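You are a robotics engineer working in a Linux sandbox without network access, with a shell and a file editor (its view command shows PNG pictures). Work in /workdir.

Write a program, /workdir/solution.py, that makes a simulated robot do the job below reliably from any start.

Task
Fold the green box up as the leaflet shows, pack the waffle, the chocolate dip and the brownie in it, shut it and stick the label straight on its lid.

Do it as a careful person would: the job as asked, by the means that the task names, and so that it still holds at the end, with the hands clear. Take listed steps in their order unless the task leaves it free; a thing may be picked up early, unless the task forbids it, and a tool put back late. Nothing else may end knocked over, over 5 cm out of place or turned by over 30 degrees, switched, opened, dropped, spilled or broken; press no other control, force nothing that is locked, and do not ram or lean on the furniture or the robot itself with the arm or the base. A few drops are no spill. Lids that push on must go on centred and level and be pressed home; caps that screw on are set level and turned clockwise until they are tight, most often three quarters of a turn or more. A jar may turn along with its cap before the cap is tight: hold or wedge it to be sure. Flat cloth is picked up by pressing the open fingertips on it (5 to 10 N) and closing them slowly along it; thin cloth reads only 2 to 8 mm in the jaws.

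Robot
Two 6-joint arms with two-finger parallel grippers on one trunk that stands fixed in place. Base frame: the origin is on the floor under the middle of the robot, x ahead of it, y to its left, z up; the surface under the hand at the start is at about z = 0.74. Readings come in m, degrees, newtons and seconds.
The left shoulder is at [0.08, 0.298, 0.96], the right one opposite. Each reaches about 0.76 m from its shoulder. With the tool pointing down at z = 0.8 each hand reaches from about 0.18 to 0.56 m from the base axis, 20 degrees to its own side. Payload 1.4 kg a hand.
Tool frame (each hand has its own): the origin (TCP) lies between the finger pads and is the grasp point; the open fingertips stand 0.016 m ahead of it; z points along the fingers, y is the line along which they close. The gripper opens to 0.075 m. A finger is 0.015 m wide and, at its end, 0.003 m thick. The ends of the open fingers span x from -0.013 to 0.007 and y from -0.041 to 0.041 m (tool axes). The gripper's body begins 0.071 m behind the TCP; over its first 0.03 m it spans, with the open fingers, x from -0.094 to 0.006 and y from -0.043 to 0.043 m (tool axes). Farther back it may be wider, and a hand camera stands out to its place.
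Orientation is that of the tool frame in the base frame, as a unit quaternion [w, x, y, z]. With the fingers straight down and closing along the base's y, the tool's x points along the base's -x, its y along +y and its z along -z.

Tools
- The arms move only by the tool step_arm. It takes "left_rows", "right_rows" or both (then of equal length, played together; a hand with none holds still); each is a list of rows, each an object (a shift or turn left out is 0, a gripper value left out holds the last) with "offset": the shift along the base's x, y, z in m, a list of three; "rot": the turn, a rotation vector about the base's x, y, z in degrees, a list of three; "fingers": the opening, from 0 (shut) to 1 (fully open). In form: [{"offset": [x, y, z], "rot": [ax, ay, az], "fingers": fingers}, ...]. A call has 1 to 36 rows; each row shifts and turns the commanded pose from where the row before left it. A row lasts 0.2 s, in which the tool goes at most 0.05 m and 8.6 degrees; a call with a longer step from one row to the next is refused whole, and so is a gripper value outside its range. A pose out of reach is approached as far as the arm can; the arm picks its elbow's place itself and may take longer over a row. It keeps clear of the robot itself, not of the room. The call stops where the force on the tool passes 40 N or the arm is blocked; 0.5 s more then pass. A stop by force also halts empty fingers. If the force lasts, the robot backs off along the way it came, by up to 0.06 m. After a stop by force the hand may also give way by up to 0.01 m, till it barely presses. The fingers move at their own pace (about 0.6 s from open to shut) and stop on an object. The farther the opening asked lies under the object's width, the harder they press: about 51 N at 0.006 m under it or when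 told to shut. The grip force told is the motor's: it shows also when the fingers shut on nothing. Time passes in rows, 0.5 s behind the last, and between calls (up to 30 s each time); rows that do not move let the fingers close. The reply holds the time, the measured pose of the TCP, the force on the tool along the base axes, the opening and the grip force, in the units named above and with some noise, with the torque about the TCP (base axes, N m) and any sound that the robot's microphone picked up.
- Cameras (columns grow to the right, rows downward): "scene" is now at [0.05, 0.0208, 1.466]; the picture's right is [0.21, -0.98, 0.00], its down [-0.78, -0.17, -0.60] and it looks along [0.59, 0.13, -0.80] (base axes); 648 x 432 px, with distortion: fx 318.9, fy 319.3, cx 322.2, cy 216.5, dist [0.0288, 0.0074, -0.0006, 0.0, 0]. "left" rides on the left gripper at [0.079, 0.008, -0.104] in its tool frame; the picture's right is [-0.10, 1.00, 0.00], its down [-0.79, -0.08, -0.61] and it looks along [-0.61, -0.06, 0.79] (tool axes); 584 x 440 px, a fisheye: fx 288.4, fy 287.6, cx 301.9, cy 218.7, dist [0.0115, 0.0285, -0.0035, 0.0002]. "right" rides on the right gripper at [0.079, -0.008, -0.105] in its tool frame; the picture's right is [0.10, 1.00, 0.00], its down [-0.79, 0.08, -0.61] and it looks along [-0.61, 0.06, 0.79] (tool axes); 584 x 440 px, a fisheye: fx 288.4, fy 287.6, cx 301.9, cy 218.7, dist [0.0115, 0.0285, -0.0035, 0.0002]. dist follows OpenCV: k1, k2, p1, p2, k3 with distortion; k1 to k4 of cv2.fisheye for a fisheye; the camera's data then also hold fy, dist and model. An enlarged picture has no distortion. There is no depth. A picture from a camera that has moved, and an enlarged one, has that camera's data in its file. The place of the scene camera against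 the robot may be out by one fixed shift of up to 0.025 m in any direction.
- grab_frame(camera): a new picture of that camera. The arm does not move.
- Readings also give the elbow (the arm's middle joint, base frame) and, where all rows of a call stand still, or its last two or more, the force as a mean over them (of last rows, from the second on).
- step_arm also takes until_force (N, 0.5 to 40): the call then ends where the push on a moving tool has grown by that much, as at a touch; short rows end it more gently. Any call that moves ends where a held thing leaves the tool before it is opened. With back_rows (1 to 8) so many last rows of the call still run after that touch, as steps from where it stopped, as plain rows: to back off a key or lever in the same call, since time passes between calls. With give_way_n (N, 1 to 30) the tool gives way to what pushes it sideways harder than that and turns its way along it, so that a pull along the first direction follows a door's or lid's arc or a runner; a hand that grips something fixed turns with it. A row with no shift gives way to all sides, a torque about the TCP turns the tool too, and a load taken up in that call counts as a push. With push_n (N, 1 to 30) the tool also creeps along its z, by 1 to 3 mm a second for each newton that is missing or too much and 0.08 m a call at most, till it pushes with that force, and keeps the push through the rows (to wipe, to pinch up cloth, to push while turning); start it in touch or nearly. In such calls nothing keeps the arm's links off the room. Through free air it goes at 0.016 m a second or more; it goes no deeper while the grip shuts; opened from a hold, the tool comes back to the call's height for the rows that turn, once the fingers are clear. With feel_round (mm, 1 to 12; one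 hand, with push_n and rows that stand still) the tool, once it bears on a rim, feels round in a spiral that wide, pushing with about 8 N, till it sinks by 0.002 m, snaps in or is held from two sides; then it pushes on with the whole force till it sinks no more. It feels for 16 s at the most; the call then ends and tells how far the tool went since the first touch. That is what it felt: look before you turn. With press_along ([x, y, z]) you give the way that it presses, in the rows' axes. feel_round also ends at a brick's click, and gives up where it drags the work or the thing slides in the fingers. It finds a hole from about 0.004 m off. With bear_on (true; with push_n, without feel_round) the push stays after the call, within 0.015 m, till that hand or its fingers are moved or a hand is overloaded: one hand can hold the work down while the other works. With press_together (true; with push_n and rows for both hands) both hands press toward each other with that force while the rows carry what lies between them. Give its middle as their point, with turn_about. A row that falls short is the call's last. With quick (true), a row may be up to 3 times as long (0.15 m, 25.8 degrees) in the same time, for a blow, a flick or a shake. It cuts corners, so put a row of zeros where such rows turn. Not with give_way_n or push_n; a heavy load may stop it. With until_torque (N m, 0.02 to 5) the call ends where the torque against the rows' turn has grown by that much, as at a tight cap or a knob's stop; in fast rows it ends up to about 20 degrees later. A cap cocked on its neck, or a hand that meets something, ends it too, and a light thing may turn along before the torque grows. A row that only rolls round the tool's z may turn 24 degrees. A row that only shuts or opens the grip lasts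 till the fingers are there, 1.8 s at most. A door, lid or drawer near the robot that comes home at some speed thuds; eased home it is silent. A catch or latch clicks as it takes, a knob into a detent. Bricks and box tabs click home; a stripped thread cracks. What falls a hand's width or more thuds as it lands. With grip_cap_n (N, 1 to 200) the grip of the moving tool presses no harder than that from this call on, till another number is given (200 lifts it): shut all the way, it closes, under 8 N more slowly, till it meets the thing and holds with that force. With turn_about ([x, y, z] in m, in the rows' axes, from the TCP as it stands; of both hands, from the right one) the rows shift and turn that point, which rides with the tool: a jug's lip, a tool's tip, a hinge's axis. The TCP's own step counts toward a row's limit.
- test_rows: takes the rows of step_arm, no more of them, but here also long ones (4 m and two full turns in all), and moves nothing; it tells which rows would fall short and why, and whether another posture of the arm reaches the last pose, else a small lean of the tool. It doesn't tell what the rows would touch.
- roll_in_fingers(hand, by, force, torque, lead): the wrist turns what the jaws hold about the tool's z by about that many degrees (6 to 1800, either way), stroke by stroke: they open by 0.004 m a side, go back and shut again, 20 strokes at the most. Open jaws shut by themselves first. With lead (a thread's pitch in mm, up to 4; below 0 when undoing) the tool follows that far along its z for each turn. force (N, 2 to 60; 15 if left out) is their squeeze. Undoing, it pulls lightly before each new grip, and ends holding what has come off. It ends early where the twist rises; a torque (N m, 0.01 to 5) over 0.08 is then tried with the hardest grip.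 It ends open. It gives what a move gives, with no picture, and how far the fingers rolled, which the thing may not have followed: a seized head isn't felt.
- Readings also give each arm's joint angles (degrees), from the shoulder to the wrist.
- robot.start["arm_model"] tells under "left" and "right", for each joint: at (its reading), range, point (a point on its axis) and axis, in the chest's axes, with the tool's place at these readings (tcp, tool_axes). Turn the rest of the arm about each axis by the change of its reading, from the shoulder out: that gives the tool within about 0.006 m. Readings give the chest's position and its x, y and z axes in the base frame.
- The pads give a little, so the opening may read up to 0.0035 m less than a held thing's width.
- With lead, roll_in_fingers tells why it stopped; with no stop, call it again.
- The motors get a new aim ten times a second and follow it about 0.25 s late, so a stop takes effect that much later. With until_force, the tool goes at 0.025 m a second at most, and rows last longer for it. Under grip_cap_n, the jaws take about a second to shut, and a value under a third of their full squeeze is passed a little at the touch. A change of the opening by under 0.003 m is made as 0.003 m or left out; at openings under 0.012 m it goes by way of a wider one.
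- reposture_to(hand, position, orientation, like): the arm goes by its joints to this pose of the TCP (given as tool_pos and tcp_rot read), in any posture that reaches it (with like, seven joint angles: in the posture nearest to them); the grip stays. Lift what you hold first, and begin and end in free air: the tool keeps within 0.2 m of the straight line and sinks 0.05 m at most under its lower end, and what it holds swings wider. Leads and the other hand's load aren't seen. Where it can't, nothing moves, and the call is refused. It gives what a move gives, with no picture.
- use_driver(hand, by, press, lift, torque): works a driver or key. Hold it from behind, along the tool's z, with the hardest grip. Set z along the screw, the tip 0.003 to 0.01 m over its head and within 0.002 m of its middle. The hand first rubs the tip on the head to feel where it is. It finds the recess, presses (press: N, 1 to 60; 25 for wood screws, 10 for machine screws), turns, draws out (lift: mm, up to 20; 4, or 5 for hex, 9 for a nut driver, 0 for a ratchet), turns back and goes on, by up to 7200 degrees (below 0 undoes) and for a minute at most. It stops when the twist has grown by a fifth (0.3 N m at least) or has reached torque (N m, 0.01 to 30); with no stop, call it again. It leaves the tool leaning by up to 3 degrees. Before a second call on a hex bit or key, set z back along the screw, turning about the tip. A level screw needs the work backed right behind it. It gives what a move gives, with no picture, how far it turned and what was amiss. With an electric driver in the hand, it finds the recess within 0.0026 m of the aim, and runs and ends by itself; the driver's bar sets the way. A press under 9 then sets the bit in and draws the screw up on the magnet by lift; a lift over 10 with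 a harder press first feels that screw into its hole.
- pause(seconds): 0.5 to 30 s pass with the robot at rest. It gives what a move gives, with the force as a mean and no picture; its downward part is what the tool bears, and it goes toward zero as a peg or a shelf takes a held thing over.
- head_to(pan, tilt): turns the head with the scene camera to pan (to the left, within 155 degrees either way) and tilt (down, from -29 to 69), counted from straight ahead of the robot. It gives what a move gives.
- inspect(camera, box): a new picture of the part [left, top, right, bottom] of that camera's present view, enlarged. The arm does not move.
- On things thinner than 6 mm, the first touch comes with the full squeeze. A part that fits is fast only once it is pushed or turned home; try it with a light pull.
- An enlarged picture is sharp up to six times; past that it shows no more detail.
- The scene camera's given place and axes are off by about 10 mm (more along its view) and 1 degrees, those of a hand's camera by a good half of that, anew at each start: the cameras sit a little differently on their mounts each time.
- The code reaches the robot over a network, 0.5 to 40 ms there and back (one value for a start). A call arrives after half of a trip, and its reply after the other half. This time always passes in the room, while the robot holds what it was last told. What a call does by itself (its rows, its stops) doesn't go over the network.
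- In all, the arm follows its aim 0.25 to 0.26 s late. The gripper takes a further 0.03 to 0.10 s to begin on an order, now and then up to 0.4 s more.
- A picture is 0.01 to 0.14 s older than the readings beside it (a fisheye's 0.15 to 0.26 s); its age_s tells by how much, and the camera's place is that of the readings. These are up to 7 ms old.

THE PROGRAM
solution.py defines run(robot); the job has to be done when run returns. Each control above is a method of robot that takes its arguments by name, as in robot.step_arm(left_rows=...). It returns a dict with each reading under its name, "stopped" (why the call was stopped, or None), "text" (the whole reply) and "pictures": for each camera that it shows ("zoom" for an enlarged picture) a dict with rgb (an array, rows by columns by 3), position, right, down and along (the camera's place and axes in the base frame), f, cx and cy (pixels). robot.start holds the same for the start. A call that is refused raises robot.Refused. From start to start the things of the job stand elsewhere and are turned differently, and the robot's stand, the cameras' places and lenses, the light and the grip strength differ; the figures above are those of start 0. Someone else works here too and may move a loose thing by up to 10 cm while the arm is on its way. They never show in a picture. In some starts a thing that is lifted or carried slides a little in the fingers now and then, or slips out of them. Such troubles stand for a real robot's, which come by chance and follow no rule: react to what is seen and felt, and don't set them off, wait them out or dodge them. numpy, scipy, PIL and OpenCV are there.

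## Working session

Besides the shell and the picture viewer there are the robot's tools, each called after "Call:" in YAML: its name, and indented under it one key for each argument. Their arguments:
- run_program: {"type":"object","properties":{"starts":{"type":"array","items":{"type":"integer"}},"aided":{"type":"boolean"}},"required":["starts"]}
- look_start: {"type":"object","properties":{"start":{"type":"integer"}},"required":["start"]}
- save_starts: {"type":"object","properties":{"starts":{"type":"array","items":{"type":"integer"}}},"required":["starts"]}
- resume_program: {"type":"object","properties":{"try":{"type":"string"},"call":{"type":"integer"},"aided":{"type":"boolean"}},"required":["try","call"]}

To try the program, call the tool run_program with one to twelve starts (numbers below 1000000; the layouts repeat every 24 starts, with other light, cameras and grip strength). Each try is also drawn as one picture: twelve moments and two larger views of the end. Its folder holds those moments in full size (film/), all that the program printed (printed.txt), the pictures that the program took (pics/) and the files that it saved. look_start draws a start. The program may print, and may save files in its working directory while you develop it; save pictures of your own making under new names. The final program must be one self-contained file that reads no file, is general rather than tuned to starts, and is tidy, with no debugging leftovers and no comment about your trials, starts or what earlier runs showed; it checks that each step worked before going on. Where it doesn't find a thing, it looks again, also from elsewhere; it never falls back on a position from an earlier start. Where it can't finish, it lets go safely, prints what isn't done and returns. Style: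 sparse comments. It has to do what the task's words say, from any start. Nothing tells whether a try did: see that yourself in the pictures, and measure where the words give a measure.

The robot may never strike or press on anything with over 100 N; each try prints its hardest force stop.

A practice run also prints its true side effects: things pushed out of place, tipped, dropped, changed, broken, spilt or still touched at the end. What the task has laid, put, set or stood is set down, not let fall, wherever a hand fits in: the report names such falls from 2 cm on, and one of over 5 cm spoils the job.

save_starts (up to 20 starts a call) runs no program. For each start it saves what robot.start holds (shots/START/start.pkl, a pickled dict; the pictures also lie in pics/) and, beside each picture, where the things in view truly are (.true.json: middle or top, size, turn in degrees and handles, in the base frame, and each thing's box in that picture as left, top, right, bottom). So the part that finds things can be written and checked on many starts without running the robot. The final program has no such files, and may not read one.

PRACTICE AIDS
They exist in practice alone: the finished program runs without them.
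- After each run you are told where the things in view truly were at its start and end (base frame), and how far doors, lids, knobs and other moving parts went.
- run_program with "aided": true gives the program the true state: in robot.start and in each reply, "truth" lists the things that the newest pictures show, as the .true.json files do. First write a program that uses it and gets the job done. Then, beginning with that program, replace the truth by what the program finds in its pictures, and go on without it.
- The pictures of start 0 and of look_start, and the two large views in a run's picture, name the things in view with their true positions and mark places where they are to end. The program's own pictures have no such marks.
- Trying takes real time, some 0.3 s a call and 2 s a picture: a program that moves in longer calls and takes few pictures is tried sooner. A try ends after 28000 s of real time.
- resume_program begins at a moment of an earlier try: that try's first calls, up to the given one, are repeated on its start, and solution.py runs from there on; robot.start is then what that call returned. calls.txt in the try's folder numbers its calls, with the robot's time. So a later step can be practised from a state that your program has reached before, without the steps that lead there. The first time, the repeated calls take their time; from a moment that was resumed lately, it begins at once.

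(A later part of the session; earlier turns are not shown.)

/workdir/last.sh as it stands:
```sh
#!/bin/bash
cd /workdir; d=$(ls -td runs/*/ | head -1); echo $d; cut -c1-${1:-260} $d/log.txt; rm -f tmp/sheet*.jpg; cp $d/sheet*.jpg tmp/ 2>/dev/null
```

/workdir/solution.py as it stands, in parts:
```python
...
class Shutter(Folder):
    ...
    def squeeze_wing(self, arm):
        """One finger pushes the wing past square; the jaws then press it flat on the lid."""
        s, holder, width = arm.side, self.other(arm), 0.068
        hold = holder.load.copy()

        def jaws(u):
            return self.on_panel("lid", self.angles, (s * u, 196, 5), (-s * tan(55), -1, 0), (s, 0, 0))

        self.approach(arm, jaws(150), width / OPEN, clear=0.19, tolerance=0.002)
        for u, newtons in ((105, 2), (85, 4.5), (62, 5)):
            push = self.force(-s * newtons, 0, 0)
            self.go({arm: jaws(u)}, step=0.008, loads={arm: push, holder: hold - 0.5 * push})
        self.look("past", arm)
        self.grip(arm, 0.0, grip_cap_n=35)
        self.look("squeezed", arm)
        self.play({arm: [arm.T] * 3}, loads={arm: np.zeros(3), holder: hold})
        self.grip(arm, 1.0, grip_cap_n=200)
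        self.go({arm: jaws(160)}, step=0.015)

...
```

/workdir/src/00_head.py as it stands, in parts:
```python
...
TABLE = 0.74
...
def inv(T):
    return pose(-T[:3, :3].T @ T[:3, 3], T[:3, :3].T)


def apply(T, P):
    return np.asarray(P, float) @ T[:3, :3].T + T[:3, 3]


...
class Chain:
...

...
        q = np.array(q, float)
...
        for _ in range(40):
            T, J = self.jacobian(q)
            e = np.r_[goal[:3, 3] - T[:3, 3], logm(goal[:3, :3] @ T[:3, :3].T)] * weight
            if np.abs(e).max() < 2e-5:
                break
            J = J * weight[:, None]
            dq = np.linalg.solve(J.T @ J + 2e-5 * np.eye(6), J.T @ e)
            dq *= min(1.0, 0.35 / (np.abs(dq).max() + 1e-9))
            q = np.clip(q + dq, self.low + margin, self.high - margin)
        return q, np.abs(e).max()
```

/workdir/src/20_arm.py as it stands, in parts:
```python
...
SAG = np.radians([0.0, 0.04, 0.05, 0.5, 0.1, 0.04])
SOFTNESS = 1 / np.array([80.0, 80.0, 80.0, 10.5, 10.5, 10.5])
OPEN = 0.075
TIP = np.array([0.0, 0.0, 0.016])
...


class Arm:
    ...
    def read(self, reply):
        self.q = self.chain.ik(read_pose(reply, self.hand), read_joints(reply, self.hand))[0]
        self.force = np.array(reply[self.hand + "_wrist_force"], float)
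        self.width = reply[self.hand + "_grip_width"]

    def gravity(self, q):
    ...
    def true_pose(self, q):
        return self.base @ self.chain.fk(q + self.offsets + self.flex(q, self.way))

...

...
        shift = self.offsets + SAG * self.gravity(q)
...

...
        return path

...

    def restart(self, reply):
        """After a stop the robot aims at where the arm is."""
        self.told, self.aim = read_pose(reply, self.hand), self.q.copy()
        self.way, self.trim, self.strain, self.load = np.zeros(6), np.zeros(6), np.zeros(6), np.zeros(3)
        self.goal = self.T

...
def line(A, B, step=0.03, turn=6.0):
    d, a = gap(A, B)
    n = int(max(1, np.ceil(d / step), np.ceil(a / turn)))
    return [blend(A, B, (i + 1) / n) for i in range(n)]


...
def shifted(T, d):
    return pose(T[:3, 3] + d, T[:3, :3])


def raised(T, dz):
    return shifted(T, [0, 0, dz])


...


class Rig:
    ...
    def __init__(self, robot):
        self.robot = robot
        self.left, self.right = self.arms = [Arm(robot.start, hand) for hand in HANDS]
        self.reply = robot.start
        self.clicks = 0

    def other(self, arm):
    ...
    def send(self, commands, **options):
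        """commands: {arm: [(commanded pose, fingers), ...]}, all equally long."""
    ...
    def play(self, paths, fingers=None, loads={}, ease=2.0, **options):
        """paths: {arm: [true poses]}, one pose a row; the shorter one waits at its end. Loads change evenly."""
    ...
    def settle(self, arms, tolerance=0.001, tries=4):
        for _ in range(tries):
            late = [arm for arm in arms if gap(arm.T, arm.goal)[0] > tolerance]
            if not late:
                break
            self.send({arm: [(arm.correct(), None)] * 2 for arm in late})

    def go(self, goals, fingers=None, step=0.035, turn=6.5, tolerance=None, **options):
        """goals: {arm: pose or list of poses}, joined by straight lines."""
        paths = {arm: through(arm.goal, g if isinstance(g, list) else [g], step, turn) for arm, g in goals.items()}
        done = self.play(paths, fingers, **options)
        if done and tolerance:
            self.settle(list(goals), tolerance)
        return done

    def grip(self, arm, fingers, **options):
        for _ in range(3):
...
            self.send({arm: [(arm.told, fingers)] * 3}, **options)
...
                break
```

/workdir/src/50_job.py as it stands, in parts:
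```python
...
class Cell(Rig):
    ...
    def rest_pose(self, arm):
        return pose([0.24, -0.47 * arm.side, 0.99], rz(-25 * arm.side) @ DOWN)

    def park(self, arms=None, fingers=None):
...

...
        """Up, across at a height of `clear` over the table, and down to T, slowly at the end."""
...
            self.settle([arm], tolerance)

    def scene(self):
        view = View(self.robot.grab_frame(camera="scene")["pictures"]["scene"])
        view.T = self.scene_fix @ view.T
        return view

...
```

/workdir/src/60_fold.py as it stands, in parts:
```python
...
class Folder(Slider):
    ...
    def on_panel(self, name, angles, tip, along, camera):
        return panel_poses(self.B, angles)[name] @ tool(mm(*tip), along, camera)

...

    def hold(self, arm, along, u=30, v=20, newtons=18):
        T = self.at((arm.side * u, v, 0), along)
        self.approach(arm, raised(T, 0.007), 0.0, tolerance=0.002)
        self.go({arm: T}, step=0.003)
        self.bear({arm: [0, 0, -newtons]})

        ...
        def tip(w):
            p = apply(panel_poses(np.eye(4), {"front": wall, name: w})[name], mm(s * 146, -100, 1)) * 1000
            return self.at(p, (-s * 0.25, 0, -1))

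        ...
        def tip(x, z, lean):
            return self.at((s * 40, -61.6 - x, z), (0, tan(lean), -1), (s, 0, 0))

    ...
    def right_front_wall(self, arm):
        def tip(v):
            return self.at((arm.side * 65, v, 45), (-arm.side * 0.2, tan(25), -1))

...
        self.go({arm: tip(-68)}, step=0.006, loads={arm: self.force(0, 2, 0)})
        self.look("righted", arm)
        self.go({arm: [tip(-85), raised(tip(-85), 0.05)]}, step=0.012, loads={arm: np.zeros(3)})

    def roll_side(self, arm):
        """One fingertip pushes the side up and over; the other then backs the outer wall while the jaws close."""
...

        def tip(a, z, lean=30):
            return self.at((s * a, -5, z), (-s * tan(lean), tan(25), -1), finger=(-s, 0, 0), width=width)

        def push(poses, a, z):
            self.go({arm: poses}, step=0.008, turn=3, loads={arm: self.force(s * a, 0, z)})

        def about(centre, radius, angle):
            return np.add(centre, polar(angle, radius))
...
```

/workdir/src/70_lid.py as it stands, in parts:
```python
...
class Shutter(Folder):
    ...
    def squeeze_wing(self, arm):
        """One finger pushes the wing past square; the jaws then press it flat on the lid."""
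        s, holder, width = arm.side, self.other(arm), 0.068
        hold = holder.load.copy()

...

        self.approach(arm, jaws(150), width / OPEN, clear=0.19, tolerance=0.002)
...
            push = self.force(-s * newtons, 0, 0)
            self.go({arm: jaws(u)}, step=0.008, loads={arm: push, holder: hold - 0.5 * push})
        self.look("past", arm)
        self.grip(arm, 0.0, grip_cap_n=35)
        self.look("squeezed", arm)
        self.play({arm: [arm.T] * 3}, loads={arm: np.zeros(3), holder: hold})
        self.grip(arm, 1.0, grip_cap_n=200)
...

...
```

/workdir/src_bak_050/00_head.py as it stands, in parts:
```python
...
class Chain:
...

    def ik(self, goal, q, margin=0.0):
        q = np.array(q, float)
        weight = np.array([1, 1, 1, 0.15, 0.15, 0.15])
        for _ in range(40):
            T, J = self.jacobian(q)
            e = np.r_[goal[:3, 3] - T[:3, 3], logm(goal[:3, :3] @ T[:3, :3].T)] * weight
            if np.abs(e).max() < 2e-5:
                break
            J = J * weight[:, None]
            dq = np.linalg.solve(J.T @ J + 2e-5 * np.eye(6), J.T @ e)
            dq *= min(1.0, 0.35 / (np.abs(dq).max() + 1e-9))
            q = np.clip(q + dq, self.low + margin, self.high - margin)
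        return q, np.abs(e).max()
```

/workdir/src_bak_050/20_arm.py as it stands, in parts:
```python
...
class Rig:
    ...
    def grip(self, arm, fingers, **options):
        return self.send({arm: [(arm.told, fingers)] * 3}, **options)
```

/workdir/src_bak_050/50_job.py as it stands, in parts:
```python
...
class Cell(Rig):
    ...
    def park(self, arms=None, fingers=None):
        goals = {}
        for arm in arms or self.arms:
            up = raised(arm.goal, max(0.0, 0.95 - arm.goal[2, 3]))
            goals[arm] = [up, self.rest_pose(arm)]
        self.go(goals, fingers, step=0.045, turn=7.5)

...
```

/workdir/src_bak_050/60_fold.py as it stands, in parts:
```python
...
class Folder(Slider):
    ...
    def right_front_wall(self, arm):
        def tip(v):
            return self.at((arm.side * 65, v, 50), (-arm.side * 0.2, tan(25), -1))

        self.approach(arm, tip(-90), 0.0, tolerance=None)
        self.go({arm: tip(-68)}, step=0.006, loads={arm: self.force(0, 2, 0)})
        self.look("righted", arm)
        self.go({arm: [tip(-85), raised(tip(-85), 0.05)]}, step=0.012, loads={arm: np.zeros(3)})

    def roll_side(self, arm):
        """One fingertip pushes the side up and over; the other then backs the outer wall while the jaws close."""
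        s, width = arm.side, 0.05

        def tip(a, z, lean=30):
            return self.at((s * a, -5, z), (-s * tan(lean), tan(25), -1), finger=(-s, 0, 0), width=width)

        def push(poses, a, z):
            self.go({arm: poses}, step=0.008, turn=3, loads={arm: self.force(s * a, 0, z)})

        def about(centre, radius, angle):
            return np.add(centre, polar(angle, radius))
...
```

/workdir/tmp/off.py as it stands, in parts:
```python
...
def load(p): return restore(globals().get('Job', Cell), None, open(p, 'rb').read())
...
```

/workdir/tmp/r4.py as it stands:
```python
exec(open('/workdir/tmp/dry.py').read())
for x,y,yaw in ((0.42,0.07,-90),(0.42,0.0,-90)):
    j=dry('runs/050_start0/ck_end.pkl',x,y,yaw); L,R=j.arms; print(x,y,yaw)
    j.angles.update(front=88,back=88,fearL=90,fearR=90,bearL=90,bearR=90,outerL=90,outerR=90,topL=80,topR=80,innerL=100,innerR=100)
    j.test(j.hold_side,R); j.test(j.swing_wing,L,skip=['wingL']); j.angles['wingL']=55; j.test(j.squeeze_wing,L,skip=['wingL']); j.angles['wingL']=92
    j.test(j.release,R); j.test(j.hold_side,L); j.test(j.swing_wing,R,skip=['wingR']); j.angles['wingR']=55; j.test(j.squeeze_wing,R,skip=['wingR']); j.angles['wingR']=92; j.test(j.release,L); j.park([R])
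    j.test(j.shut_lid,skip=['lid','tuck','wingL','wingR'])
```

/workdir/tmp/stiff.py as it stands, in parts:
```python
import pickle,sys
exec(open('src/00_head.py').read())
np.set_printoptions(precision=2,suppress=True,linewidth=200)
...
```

```bash
cd /workdir && python3 - <<'EOF'
p='src/00_head.py'; s=open(p).read()
s=s.replace("""    def ik(self, goal, q, margin=0.0):
        q = np.array(q, float)
        weight = np.array([1, 1, 1, 0.15, 0.15, 0.15])
""","""    def ik(self, goal, q, margin=0.0, stiff=0.15):
        q = np.array(q, float)
        weight = np.array([1, 1, 1, stiff, stiff, stiff])
""")
open(p,'w').write(s)

p='src/20_arm.py'; s=open(p).read()
s=s.replace('''TIP = np.array([0.0, 0.0, 0.016])
''','''TIP = np.array([0.0, 0.0, 0.016])
HAND = np.array([(x, y * s, z) for s in (-1, 1) for x, y, z in (
    (0, 40, 16), (7, 58, -60), (-94, 43, -71), (-94, 43, -101), (94, 22, -92), (94, 22, -120))]) / 1000
''')
s=s.replace('''    def restart(self, reply):''','''    def nearest(self, T, q):
        """Motor angles well inside their ranges that bring the tool to T's place, turned as nearly like it as can be."""
        margin = np.radians([3, 3, 22, 4, 4, 3])
        shift = self.offsets + SAG * self.gravity(q)
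        return self.chain.ik(inv(self.base) @ T, q + shift, margin, 0.03)[0] - shift

    def route(self, stops):
        """Poses along straight lines through free air, bent where the joints can't follow them."""
        path, q, A = [], self.aim, self.goal
        for B in stops:
            last, turns = self.nearest(B, self.posture(B)), [q]
            for T in line(A, B, 0.04, 7.0):
                turns.append(self.nearest(T, turns[-1]))
            if np.abs(turns[-1] - last).max() > 0.2 or np.abs(np.diff(turns, axis=0)).max() > 0.35:
                turns = np.linspace(q, last, int(np.abs(last - q).max() / 0.1) + 2)
            path += [self.true_pose(each) for each in turns[1:]]
            q, A = turns[-1], path[-1]
        return path

    def posture(self, T):
        """A first guess at the joints for T."""
        x, y, _ = T[:3, 3] - 0.15 * T[:3, 2] - self.chain.points[0]
        guesses = [np.r_[np.arctan2(y, x), 0.7, 1.5, 0.7, 1.57, roll] for roll in (-1.4, 0, 1.4)]
        return min((self.chain.ik(T, q) for q in guesses), key=lambda found: found[1])[0]

    def restart(self, reply):''')
s=s.replace('''def raised(T, dz):
    return shifted(T, [0, 0, dz])
''','''def raised(T, dz):
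    return shifted(T, [0, 0, dz])


def lifted(T, clear):
    """T, raised till all of the hand is this high over the table."""
    return raised(T, max(0.0, TABLE + clear - apply(T, HAND)[:, 2].min()))
''')
s=s.replace('''        return self.send({arm: [(arm.told, fingers)] * 3}, **options)''','''        for _ in range(3):
            before = arm.width
            self.send({arm: [(arm.told, fingers)] * 3}, **options)
            if abs(arm.width - before) < 0.002 or abs(arm.width - fingers * OPEN) < 0.004:
                break''')
s=s.replace("TIP = np.array([0.0, 0.0, 0.016])\n","OPEN = 0.075\nTIP = np.array([0.0, 0.0, 0.016])\n")
open(p,'w').write(s)

p='src/50_job.py'; s=open(p).read()
a=s.index("        goals = {}\n"); b=s.index("    def scene(self)")
s=s[:a]+'''        self.play({arm: arm.route([lifted(arm.goal, 0.16), self.rest_pose(arm)]) for arm in arms or self.arms}, fingers)

    def approach(self, arm, T, fingers, clear=0.11, tolerance=0.0015, via=()):
        """Up, across at a height of `clear` over the table, and down to T, slowly at the end."""
        path = arm.route([lifted(stop, clear) for stop in (arm.goal, *via, T)] + [raised(T, 0.025)])
        if self.play({arm: path + line(path[-1], T, 0.006, 3)}, fingers, {arm: np.zeros(3)}) and tolerance:
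            self.settle([arm], tolerance)

'''+s[b:]
open(p,'w').write(s)

p='src/60_fold.py'; s=open(p).read()
a=s.index("    def approach("); b=s.index("    def hold(")
s=s[:a]+s[b:]
s=s.replace("OPEN = 0.075\n\n\n","\n")
s=s.replace("        self.clicks = 0\n","").replace("        s, width = arm.side, 0.05\n","        s, width, self.clicks = arm.side, 0.05, 0\n")
s=s.replace("""        self.approach(arm, tip(-90), 0.0, tolerance=None)
        self.go({arm: tip(-68)}""","""        self.approach(arm, tip(-90 - 60 * np.cos(np.radians(self.angles["front"]))), 0.0, tolerance=None)
        self.go({arm: tip(-68)}""").replace("(arm.side * 65, v, 50)","(arm.side * 65, v, 45)")
open(p,'w').write(s)

p='src/70_lid.py'; s=open(p).read()
s=s.replace("""        def jaws(u):
            return self.on_panel("lid", self.angles, (s * u, 196, 5),""","""        def jaws(u, ahead=5):
            return self.on_panel("lid", self.angles, (s * u, 196, ahead),""")
s=s.replace("((105, 2), (85, 4.5), (62, 5))","((105, 1), (85, 2), (58, 3))")
s=s.replace("self.go({arm: jaws(160)}, step=0.015)","self.go({arm: [jaws(62, 32), jaws(150, 32)]}, step=0.012)")
open(p,'w').write(s)
EOF
python3 - <<'EOF'
import pickle
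s=pickle.load(open('/workdir/shots/0/start.pkl','rb')); print(s['arm_model']['left']['range'])
EOF
python3 tmp/r4.py | grep -v "^release"; ./build.sh "exp/prim.py exp/h1.py" runs/050_start0/ck_end.pkl
```

```text
[[-148.0, 173.0], [-88.0, 118.0], [0.0, 0.0], [2.0, 175.0], [-88.0, 88.0], [2.0, 178.0], [-118.0, 118.0]]
0.42 0.07 -90
hold_side miss=0 body=49 joint=11 arms=403 | r.f/fearR=-1 r.f/outerR=-1 r.f/topR=-1 r.f/innerR=0 r.f/front=9
swing_wing miss=0 body=80 joint=5 arms=49 | 
squeeze_wing miss=0 body=101 joint=5 arms=112 | l.body/tuck=8 l.f/lid=-1 l.f/tuck=4
hold_side miss=0 body=73 joint=16 arms=76 | l.f/innerL=0 l.f/fearL=-1 l.f/outerL=-1 l.f/topL=-1 l.f/front=9
swing_wing miss=0 body=57 joint=30 arms=41 | 
squeeze_wing miss=0 body=123 joint=33 arms=116 | r.body/tuck=7 r.f/lid=-1 r.f/tuck=4
shut_lid miss=0 body=54 joint=11 arms=7 | l.f/front=3
0.42 0.0 -90
hold_side miss=0 body=53 joint=11 arms=477 | r.f/fearR=-1 r.f/outerR=-1 r.f/topR=-1 r.f/innerR=0 r.f/front=9
swing_wing miss=0 body=88 joint=11 arms=45 | 
squeeze_wing miss=0 body=106 joint=19 arms=110 | l.body/tuck=8 l.f/lid=-1 l.f/tuck=4
hold_side miss=0 body=78 joint=31 arms=71 | l.f/innerL=0 l.f/fearL=-1 l.f/outerL=-1 l.f/topL=-1 l.f/front=9
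swing_wing miss=0 body=56 joint=15 arms=42 | 
squeeze_wing miss=0 body=104 joint=19 arms=116 | r.body/tuck=8 r.f/lid=-1 r.f/tuck=4
shut_lid miss=0 body=53 joint=11 arms=2 | l.f/front=3
builtresume at call 263
```

```bash
cd /workdir && ls && wc -l src/*.py exp/*.py
```

```text
__pycache__
build.sh
exp
last.sh
pics
runs
shots
solution.py
src
src_bak_050
start0
tmp
  125 src/00_head.py
  142 src/10_model.py
  267 src/20_arm.py
  127 src/30_calib.py
   98 src/50_job.py
   36 src/55_slide.py
  236 src/60_fold.py
   84 src/70_lid.py
   32 exp/calib.py
  101 exp/dev.py
   15 exp/e1.py
   17 exp/e10.py
   17 exp/e11.py
   27 exp/e12.py
   12 exp/e13.py
    4 exp/e14.py
    4 exp/e15.py
   18 exp/e2.py
   13 exp/e3.py
   26 exp/e4.py
   27 exp/e5.py
   34 exp/e6.py
   30 exp/e7.py
   28 exp/e8.py
   34 exp/e9.py
   22 exp/f1.py
   16 exp/f2.py
   12 exp/f3.py
   24 exp/g1.py
    9 exp/h1.py
   42 exp/m1.py
   15 exp/prim.py
 1694 total
```

Call:
resume_program:
  try: "runs/050_start0"
  call: 263
  aided: true

```text
start 0: the program ran to its end; ended at 572 s after 101 calls; force stops 0; side effects: waffle box lid is still touched; picture: runs/053_start0/film.png
truly, at the start (base frame, m): green box middle [0.432, 0.085, 0.741], turned -76.0 degrees; waffle middle [0.457, 0.403, 0.749], turned 129.0 degrees; green box inside top [0.435, 0.086, 0.743], turned -76.0 degrees; chocolate dip middle [0.32, 0.573, 0.748], turned -28.0 degrees; brownie middle [0.336, 0.398, 0.748], turned 170.0 degrees; label middle [0.402, -0.283, 0.815], turned -84.0 degrees; label feeder middle [0.439, -0.279, 0.777], turned -84.0 degrees; green box left inner wall middle [0.379, 0.29, 0.741], turned to 0.0 degrees (shut 90.0, open 0.0); green box left front ear middle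 [0.309, 0.185, 0.741], turned to -0.0 degrees (shut 90.0, open 0.0); green box left wall top middle [0.388, 0.255, 0.741], turned to 0.0 degrees (shut 90.0, open 0.0); green box left outer wall middle [0.397, 0.219, 0.741], turned to 0.0 degrees (shut 90.0, open 0.0); green box left back ear middle [0.491, 0.233, 0.741], turned to 0.0 degrees (shut 90.0, open 0.0); green box front wall middle [0.339, 0.062, 0.741], turned to 0.0 degrees (shut 90.0, open 0.0); green box right inner wall middle [0.485, -0.119, 0.741], turned to 0.0 degrees (shut 90.0, open 0.0); green box back wall middle [0.524, 0.109, 0.741], turned to -0.0 degrees (shut 90.0, open 0.0); green box right front ear middle [0.372, -0.062, 0.741], turned to -0.0 degrees (shut 90.0, open 0.0)
truly, at the end (base frame, m): green box middle [0.484, 0.086, 0.83], turned -66.0 degrees; waffle middle [0.457, 0.403, 0.749], turned 129.0 degrees; green box inside top [0.481, 0.085, 0.832], turned -66.0 degrees; chocolate dip middle [0.32, 0.573, 0.748], turned -28.0 degrees; brownie middle [0.336, 0.398, 0.748], turned 170.0 degrees; label middle [0.402, -0.283, 0.815], turned -84.0 degrees; green box lid middle [0.36, 0.031, 0.805], turned to 5.7 degrees (shut 90.0, open 0.0); green box tuck flap middle [0.291, 0.0, 0.758], turned to -22.3 degrees (shut 90.0, open 0.0); green box left lid wing middle [0.332, 0.129, 0.786], turned to 68.5 degrees (shut 90.0, open 0.0); green box right lid wing middle [0.413, -0.052, 0.786], turned to 78.1 degrees (shut 90.0, open 0.0); green box back wall middle [0.427, 0.061, 0.862], turned to 90.9 degrees (shut 90.0, open 0.0); green box right back ear middle [0.483, -0.024, 0.84], turned to 89.6 degrees (shut 90.0, open 0.0); green box left wall top middle [0.391, 0.154, 0.792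], turned to 81.3 degrees (shut 90.0, open 0.0); green box right wall top middle [0.472, -0.029, 0.793], turned to 80.5 degrees (shut 90.0, open 0.0); green box right inner wall middle [0.496, -0.014, 0.811], turned to 98.8 degrees (shut 90.0, open 0.0); green box right outer wall middle [0.5, -0.02, 0.811], turned to 89.7 degrees (shut 90.0, open 0.0)
truly, parts that move: green box left inner wall turns from 90 (shut) to 0 (open) degrees: 0 at the start, 0 to 99.9 on the way, 98.1 at the end; green box left front ear turns from 90 (shut) to 0 (open) degrees: -0 at the start, -0 to -0 on the way, -0 at the end; green box left wall top turns from 90 (shut) to 0 (open) degrees: 0 at the start, 0 to 81.4 on the way, 81.3 at the end; green box left outer wall turns from 90 (shut) to 0 (open) degrees: 0 at the start, 0 to 90.3 on the way, 89.7 at the end; green box left back ear turns from 90 (shut) to 0 (open) degrees: 0 at the start, 0 to 90 on the way, 89.6 at the end; green box front wall turns from 90 (shut) to 0 (open) degrees: 0 at the start, 0 to 89.5 on the way, 89.5 at the end; green box right inner wall turns from 90 (shut) to 0 (open) degrees: 0 at the start, 0 to 100.6 on the way, 98.8 at the end; green box back wall turns from 90 (shut) to 0 (open) degrees: -0 at the start, -0 to 91.2 on the way, 90.9 at the end
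```

```bash
cd /workdir && ./last.sh 300; cat src/70_lid.py; cat exp/h1.py
```

```text
runs/053_start0/
[264]  box [0.427, 0.072, 0.741] -92 tilt 0 |  
[273] held box [0.427, 0.074, 0.742] -92 tilt 0 | F=89 B=89 lid=-1 wR=1 r tip [ 98.5 -21.   45.6] err [-1.4  0.  -0.2] F [-1.  1. 17.] w9
[279] pinched box [0.427, 0.074, 0.741] -92 tilt 0 | F=89 wR=1 l tip [-119.5   64.   133.9] err [ 1.3 -1.7 -0.4] F [-1. -3.  1.] w2
[281] swung box [0.427, 0.074, 0.741] -92 tilt 0 | F=89 lid=-2 wL=103 l tip [-85.8  38.  136.5] err [-0.4  1.4  1.2] F [-2. -4.  1.] w2
[285] sw box [0.427, 0.074, 0.742] -92 tilt 0 | F=89 B=89 lid=-1 wL=51 wR=1 l tip [-130.2   11.7  178.3] err [-0.4  7.9  9.5] F [ 2.  2. -0.] w33
[290] past box [0.427, 0.074, 0.743] -93 tilt 1 | F=89 lid=-2 wL=133 wR=1 l tip [-55.8  55.7 130.4] err [ 2.2 -4.4 -4.1] F [-2.  4. -0.] w68
[293] squeezed box [0.429, 0.074, 0.742] -93 tilt 0 | F=89 lid=-5 wL=144 wR=1 l tip [-52.8  54.2 132.1] err [ 5.9 -3.  -2.5] F [1. 3. 0.] w34
[297] wingL box [0.429, 0.074, 0.742] -93 tilt 0 | F=89 B=89 wL=81 wR=1 l tip [-152.9   41.1  138.6] err [-2.9  3.6  1.3] F [ 2. -6. -1.] w74
[303] x box [0.429, 0.074, 0.741] -94 tilt 0 | wL=81 
[303] CKPT wingL call 303
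[312] held box [0.43, 0.073, 0.742] -93 tilt 0 | F=89 B=89 lid=-1 wL=81 l tip [-100.5  -22.4   43.9] err [ 1.3 -0.2 -0.9] F [ 1. -0. 19.] w9
[316] pinched box [0.43, 0.073, 0.741] -93 tilt 0 | F=89 wL=81 r tip [119.9  62.  132.7] err [-1.4 -3.3 -1.7] F [ 1. -0.  3.] w2
[318] swung box [0.432, 0.074, 0.742] -92 tilt 0 | F=89 lid=-1 wL=81 wR=104 r tip [ 84.8  35.8 137.7] err [-2.6  2.8  2.3] F [ 3. -1.  0.] w2
[322] sw box [0.432, 0.074, 0.742] -92 tilt 0 | F=89 B=89 wL=81 wR=52 r tip [125.6   9.2 179.2] err [-4.3  7.  11.3] F [-1.  3.  1.] w33
[327] past box [0.432, 0.074, 0.743] -92 tilt 1 | F=89 lid=-2 wL=81 wR=139 r tip [ 50.4  55.8 139.4] err [-7.8 -4.   4.9] F [ 3. -6. -0.] w68
[330] squeezed box [0.434, 0.075, 0.742] -91 tilt 0 | F=89 lid=-5 tuck=1 wL=81 wR=148 r tip [ 47.5  53.8 140.2] err [-12.2  -2.9   5.7] F [ 0. -4. -0.] w35
[334] wingR box [0.434, 0.075, 0.742] -91 tilt 0 | F=89 wL=81 wR=77 r tip [149.6  39.2 133.7] err [-0.4  0.9 -3.8] F [-1.  4. -1.] w74
[340] wings box [0.434, 0.075, 0.741] -92 tilt 0 | wL=81 
[340] CKPT wings call 340
[343] hook 0 box [0.434, 0.075, 0.742] -92 tilt 0 | B=89 lid=-1 wL=81 wR=77 l tip [-19.   87.3 237.1] err [-3.9 -0.3 -1.6] F [0. 1. 8.] w0
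[345] hook 12 box [0.433, 0.075, 0.741] -92 tilt 0 | B=91 lid=11 tuck=4 wL=81 wR=77 l tip [-18.3  41.1 227.9] err [-4.1 -6.6 -6.9] F [1. 1. 4.] w0
[347] hook 25 box [0.433, 0.075, 0.745] -92 tilt 3 | F=90 B=91 lid=17 tuck=11 wL=81 wR=78 l tip [-19.8   0.3 218.4] err [-4.7  2.8 -1. ] F [0. 4. 4.] w0
[349] hook 40 box [0.425, 0.076, 0.77] -92 tilt 27 | B=91 lid=14 tuck=2 wL=81 wR=80 l tip [-19.  -37.4 188.3] err [-5.2 -2.2 -5.7] F [2. 2. 2.] w0
[351] hook 58 box [0.364, 0.078, 0.803] -92 tilt 87 | B=91 lid=5 wL=81 l tip [-24.1 -16.  145.8] err [-7.1 -3.9 -6.5] F [3. 2. 0.] w0
[352] TEXT ['right hand out of reach, approached as far as the arm can: row 17 (row 17: the arm would meet the other arm; short by 0.028 m and 6.0 degrees)']
[353] TEXT ['right hand out of reach, approached as far as the arm can: row 1 (row 1: the arm would meet the other arm; short by 0.014 m and 3.0 degrees)']
[354] TEXT ['right hand out of reach, approached as far as the arm can: row 1 (row 1: the arm would meet the other arm; short by 0.024 m and 5.0 degrees)']
[358] landed box [0.364, 0.077, 0.803] -92 tilt 89 | B=91 lid=5 tuck=-12 wL=81 wR=80 r tip [ 84.5 -12.  127.4] err [ 79.6 -38.7  56.6] F [ 1.  2. 14.] w0
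[360] tuck 89 25 box [0.378, 0.067, 0.803] -95 tilt 90 | B=91 lid=5 tuck=-22 wL=81 wR=80 l tip [-45.5 -81.1 111.1] err [-24.9  35.   57.7] F [-3. -9. 32.] w0
[362] tuck 87 50 box [0.436, 0.064, 0.83] -85 tilt 123 | B=91 lid=6 tuck=-22 wL=79 wR=80 l tip [ -70.7 -103.1   45.3] err [ 3.8 15.4  4. ] F [-1. -1.  1.] w0
[364] tuck 83 68 box [0.484, 0.086, 0.83] -66 tilt 123 | B=91 lid=6 tuck=-22 wL=68 wR=78 l tip [ -69.9 -100.8   44.9] err [ 2.9 20.3  2. ] F [-4.  1.  1.] w0
[364] Traceback (most recent call last):
  File "solution.py", line 1198, in run
    experiment(job)
    ~~~~~~~~~~^^^^^
  File "solution.py", line 1260, in experiment
    j.shut_lid(); j.park(); j.look('end',None,TALL)
    ~~~~~~~~~~^^
  File "solution.py", line 1121, in shut_lid
    self.go({anvil: on_lid(lid), finger: on_tuck(lid, tuck, lean, 46)}, step=0.006,
    ~~~~~~~^^^^^^^^^^^^^^^^^^^^^^^^^^^^^^^^^^^^^^^^^^^^^^^^^^^^^^^^^^^^^^^^^^^^^^^^
            loads={finger: push, anvil: [*(-0.7 * push[:2]), -7]})
            ^^^^^^^^^^^^^^^^^^^^^^^^^^^^^^^^^^^^^^^^^^^^^^^^^^^^^^
  File "solution.py", line 528, in go
    done = self.play(paths, fingers, **options)
  File "solution.py", line 507, in play
    steps = [arm.step_to(T, load, ease) for T, load in zip(path, ramp)]
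             ~~~~~~~~~~~^^^^^^^^^^^^^^^
  File "solution.py", line 359, in step_to
    raise Trouble("a place is out of the %s arm's reach" % self.hand)
<run_path>.Trouble: a place is out of the right arm's reach

[364] CKPT end call 364
# ---------------------------------------------------------------- shutting the lid

class Shutter(Folder):
    def spot(self, name, point, **angles):
        """A point of a panel, in the box frame, with some creases at other angles than they are now."""
        return apply(panel_poses(np.eye(4), {**self.angles, **angles})[name], mm(*point)) * 1000

    def hold_side(self, arm):
        T = self.at((arm.side * 99.5, -22, 45), (0, tan(42), -1))
        self.approach(arm, T, 0.42, clear=0.1)
        self.grip(arm, 0.0, grip_cap_n=35)
        self.play({arm: [arm.T] * 4}, loads={arm: [0, 0, -16]})

    def swing_wing(self, arm):
        """Pinches a wing and turns it about its crease, which puts no load on the lid's hinge."""
        s, name = arm.side, "wing" + "LR"[arm.side > 0]

        def pinch(w):
            return self.on_panel(name, {**self.angles, name: w}, (s * 121, 196, -0.8), (-s * tan(55), -1, 0), (s, 0, 0))

        first = self.angles[name]
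        self.approach(arm, pinch(first) @ pose(mm(0, 0, -50)), 0.45, clear=0.19, tolerance=None)
        self.go({arm: pinch(first)}, step=0.012, tolerance=0.002)
        self.grip(arm, 0.0, grip_cap_n=35)
        self.look("pinched", arm)
        self.go({arm: [pinch(w) for w in np.linspace(first, 105, 8)[1:]]}, turn=5)
        self.look("swung", arm)
        self.go({arm: [pinch(w) for w in (90, 75, 60)]})
        self.grip(arm, 0.45, grip_cap_n=200)
        self.go({arm: arm.goal @ pose(mm(0, 0, -55))})

    def squeeze_wing(self, arm):
        """One finger pushes the wing past square; the jaws then press it flat on the lid."""
        s, holder, width = arm.side, self.other(arm), 0.068
        hold = holder.load.copy()

        def jaws(u, ahead=5):
            return self.on_panel("lid", self.angles, (s * u, 196, ahead), (-s * tan(55), -1, 0), (s, 0, 0))

        self.approach(arm, jaws(150), width / OPEN, clear=0.19, tolerance=0.002)
        for u, newtons in ((105, 1), (85, 2), (58, 3)):
            push = self.force(-s * newtons, 0, 0)
            self.go({arm: jaws(u)}, step=0.008, loads={arm: push, holder: hold - 0.5 * push})
        self.look("past", arm)
        self.grip(arm, 0.0, grip_cap_n=35)
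        self.look("squeezed", arm)
        self.play({arm: [arm.T] * 3}, loads={arm: np.zeros(3), holder: hold})
        self.grip(arm, 1.0, grip_cap_n=200)
        self.go({arm: [jaws(62, 32), jaws(150, 32)]}, step=0.012)

    def shut_lid(self):
        finger, anvil = self.left, self.right

        def on_tuck(lid, tuck, lean, depth=48, off=4):
            return self.at(self.spot("tuck", (-15, 249.1 + depth, -CARD * 1000 - off), lid=lid, tuck=tuck), (0, tan(lean), -1), (-1, 0, 0))

        def hook(lid):
            lean, past = np.interp(lid, [0, 55], [42, 22]), np.interp(lid, [0, 30, 55], [22, 18, 12])
            edge = self.at(self.spot("tuck", (-15, 311, 0), lid=lid, tuck=0), (0, tan(lean), -1), (-1, 0, 0))
            return edge @ pose(mm(0, (3 + past / 4) * np.sign(edge[2, 1]), past))

        def on_lid(lid, radius=45):
            return self.at(self.spot("lid", (5, 129.7 + radius, -CARD * 1000 - 2), lid=lid), (-tan(33), 0, -1), (1, 0, 0))

        self.approach(finger, raised(hook(0), 0.004), 0.0, clear=0.28, tolerance=None)
        for lid, forward, down in ((0, 0.5, 5), (12, 1.5, 6), (25, 0.5, 4), (40, 0, 2.5), (58, 0, 2)):
            self.go({finger: hook(lid)}, step=0.008, loads={finger: self.force(0, -forward, -down)})
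            self.look("hook %d" % lid, finger)
        self.approach(anvil, raised(on_lid(58), 0.008), 0.0, clear=0.17)
        self.go({anvil: [on_lid(a) for a in (60, 70, 80, 90)], finger: [on_tuck(a, 0, 22, off=8) for a in (65, 75, 85, 90)]},
                step=0.008, loads={anvil: [0, 0, -9], finger: np.zeros(3)})
        self.look("landed", anvil)
        for lid, tuck, lean in ((89, 25, 22), (87, 50, 22), (83, 68, 22), (74, 85, 22), (64, 98, 22), (55, 105, 22), (55, 116, 22)):
            c, n = polar(lid + tuck - 90, 6)
            push = self.force(0, n, -c)
            self.go({anvil: on_lid(lid), finger: on_tuck(lid, tuck, lean, 46)}, step=0.006,
                    loads={finger: push, anvil: [*(-0.7 * push[:2]), -7]})
            self.look("tuck %d %d" % (lid, tuck), finger)
        self.go({anvil: on_lid(70), finger: on_tuck(70, 108, 22, 30)}, step=0.004, loads={anvil: self.force(0, -2, -9), finger: self.force(0, 4, -1)})
        self.look("entered", finger)
        self.go({finger: shifted(finger.goal, self.force(0, -0.04, 0.03))}, step=0.012, loads={finger: np.zeros(3), anvil: [0, 0, -9]})
        self.go({anvil: [on_lid(80), on_lid(91)]}, step=0.004, loads={anvil: [0, 0, -16]})
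        self.look("pressed", anvil)
        self.let_go(anvil, 0.08)
TALL=[[-190,-160,0],[190,-160,0],[-190,130,260],[190,130,260]]
SHOW+='F B lid tuck wL wR'.split()
def experiment(j):
    L,R=j.arms; A=j.angles; A.update(outerR=90,topR=80,innerR=100,fearR=90,bearR=90,front=87,back=88); j.look()
    j.hold_side(R); j.look('held',R,TALL); j.swing_wing(L); j.look('sw',L,TALL); j.squeeze_wing(L); j.look('wingL',L,TALL); j.park([L]); j.release(R); j.park([R]); j.look('x'); ckpt(j,'wingL')
    if A['wingL']<70: return
    j.hold_side(L); j.look('held',L); j.swing_wing(R); j.look('sw',R,TALL); j.squeeze_wing(R); j.look('wingR',R,TALL); j.park([R]); j.release(L); j.park([L]); j.look('wings',None,TALL); ckpt(j,'wings')
    if A['wingR']<70: return
    j.shut_lid(); j.park(); j.look('end',None,TALL)
```

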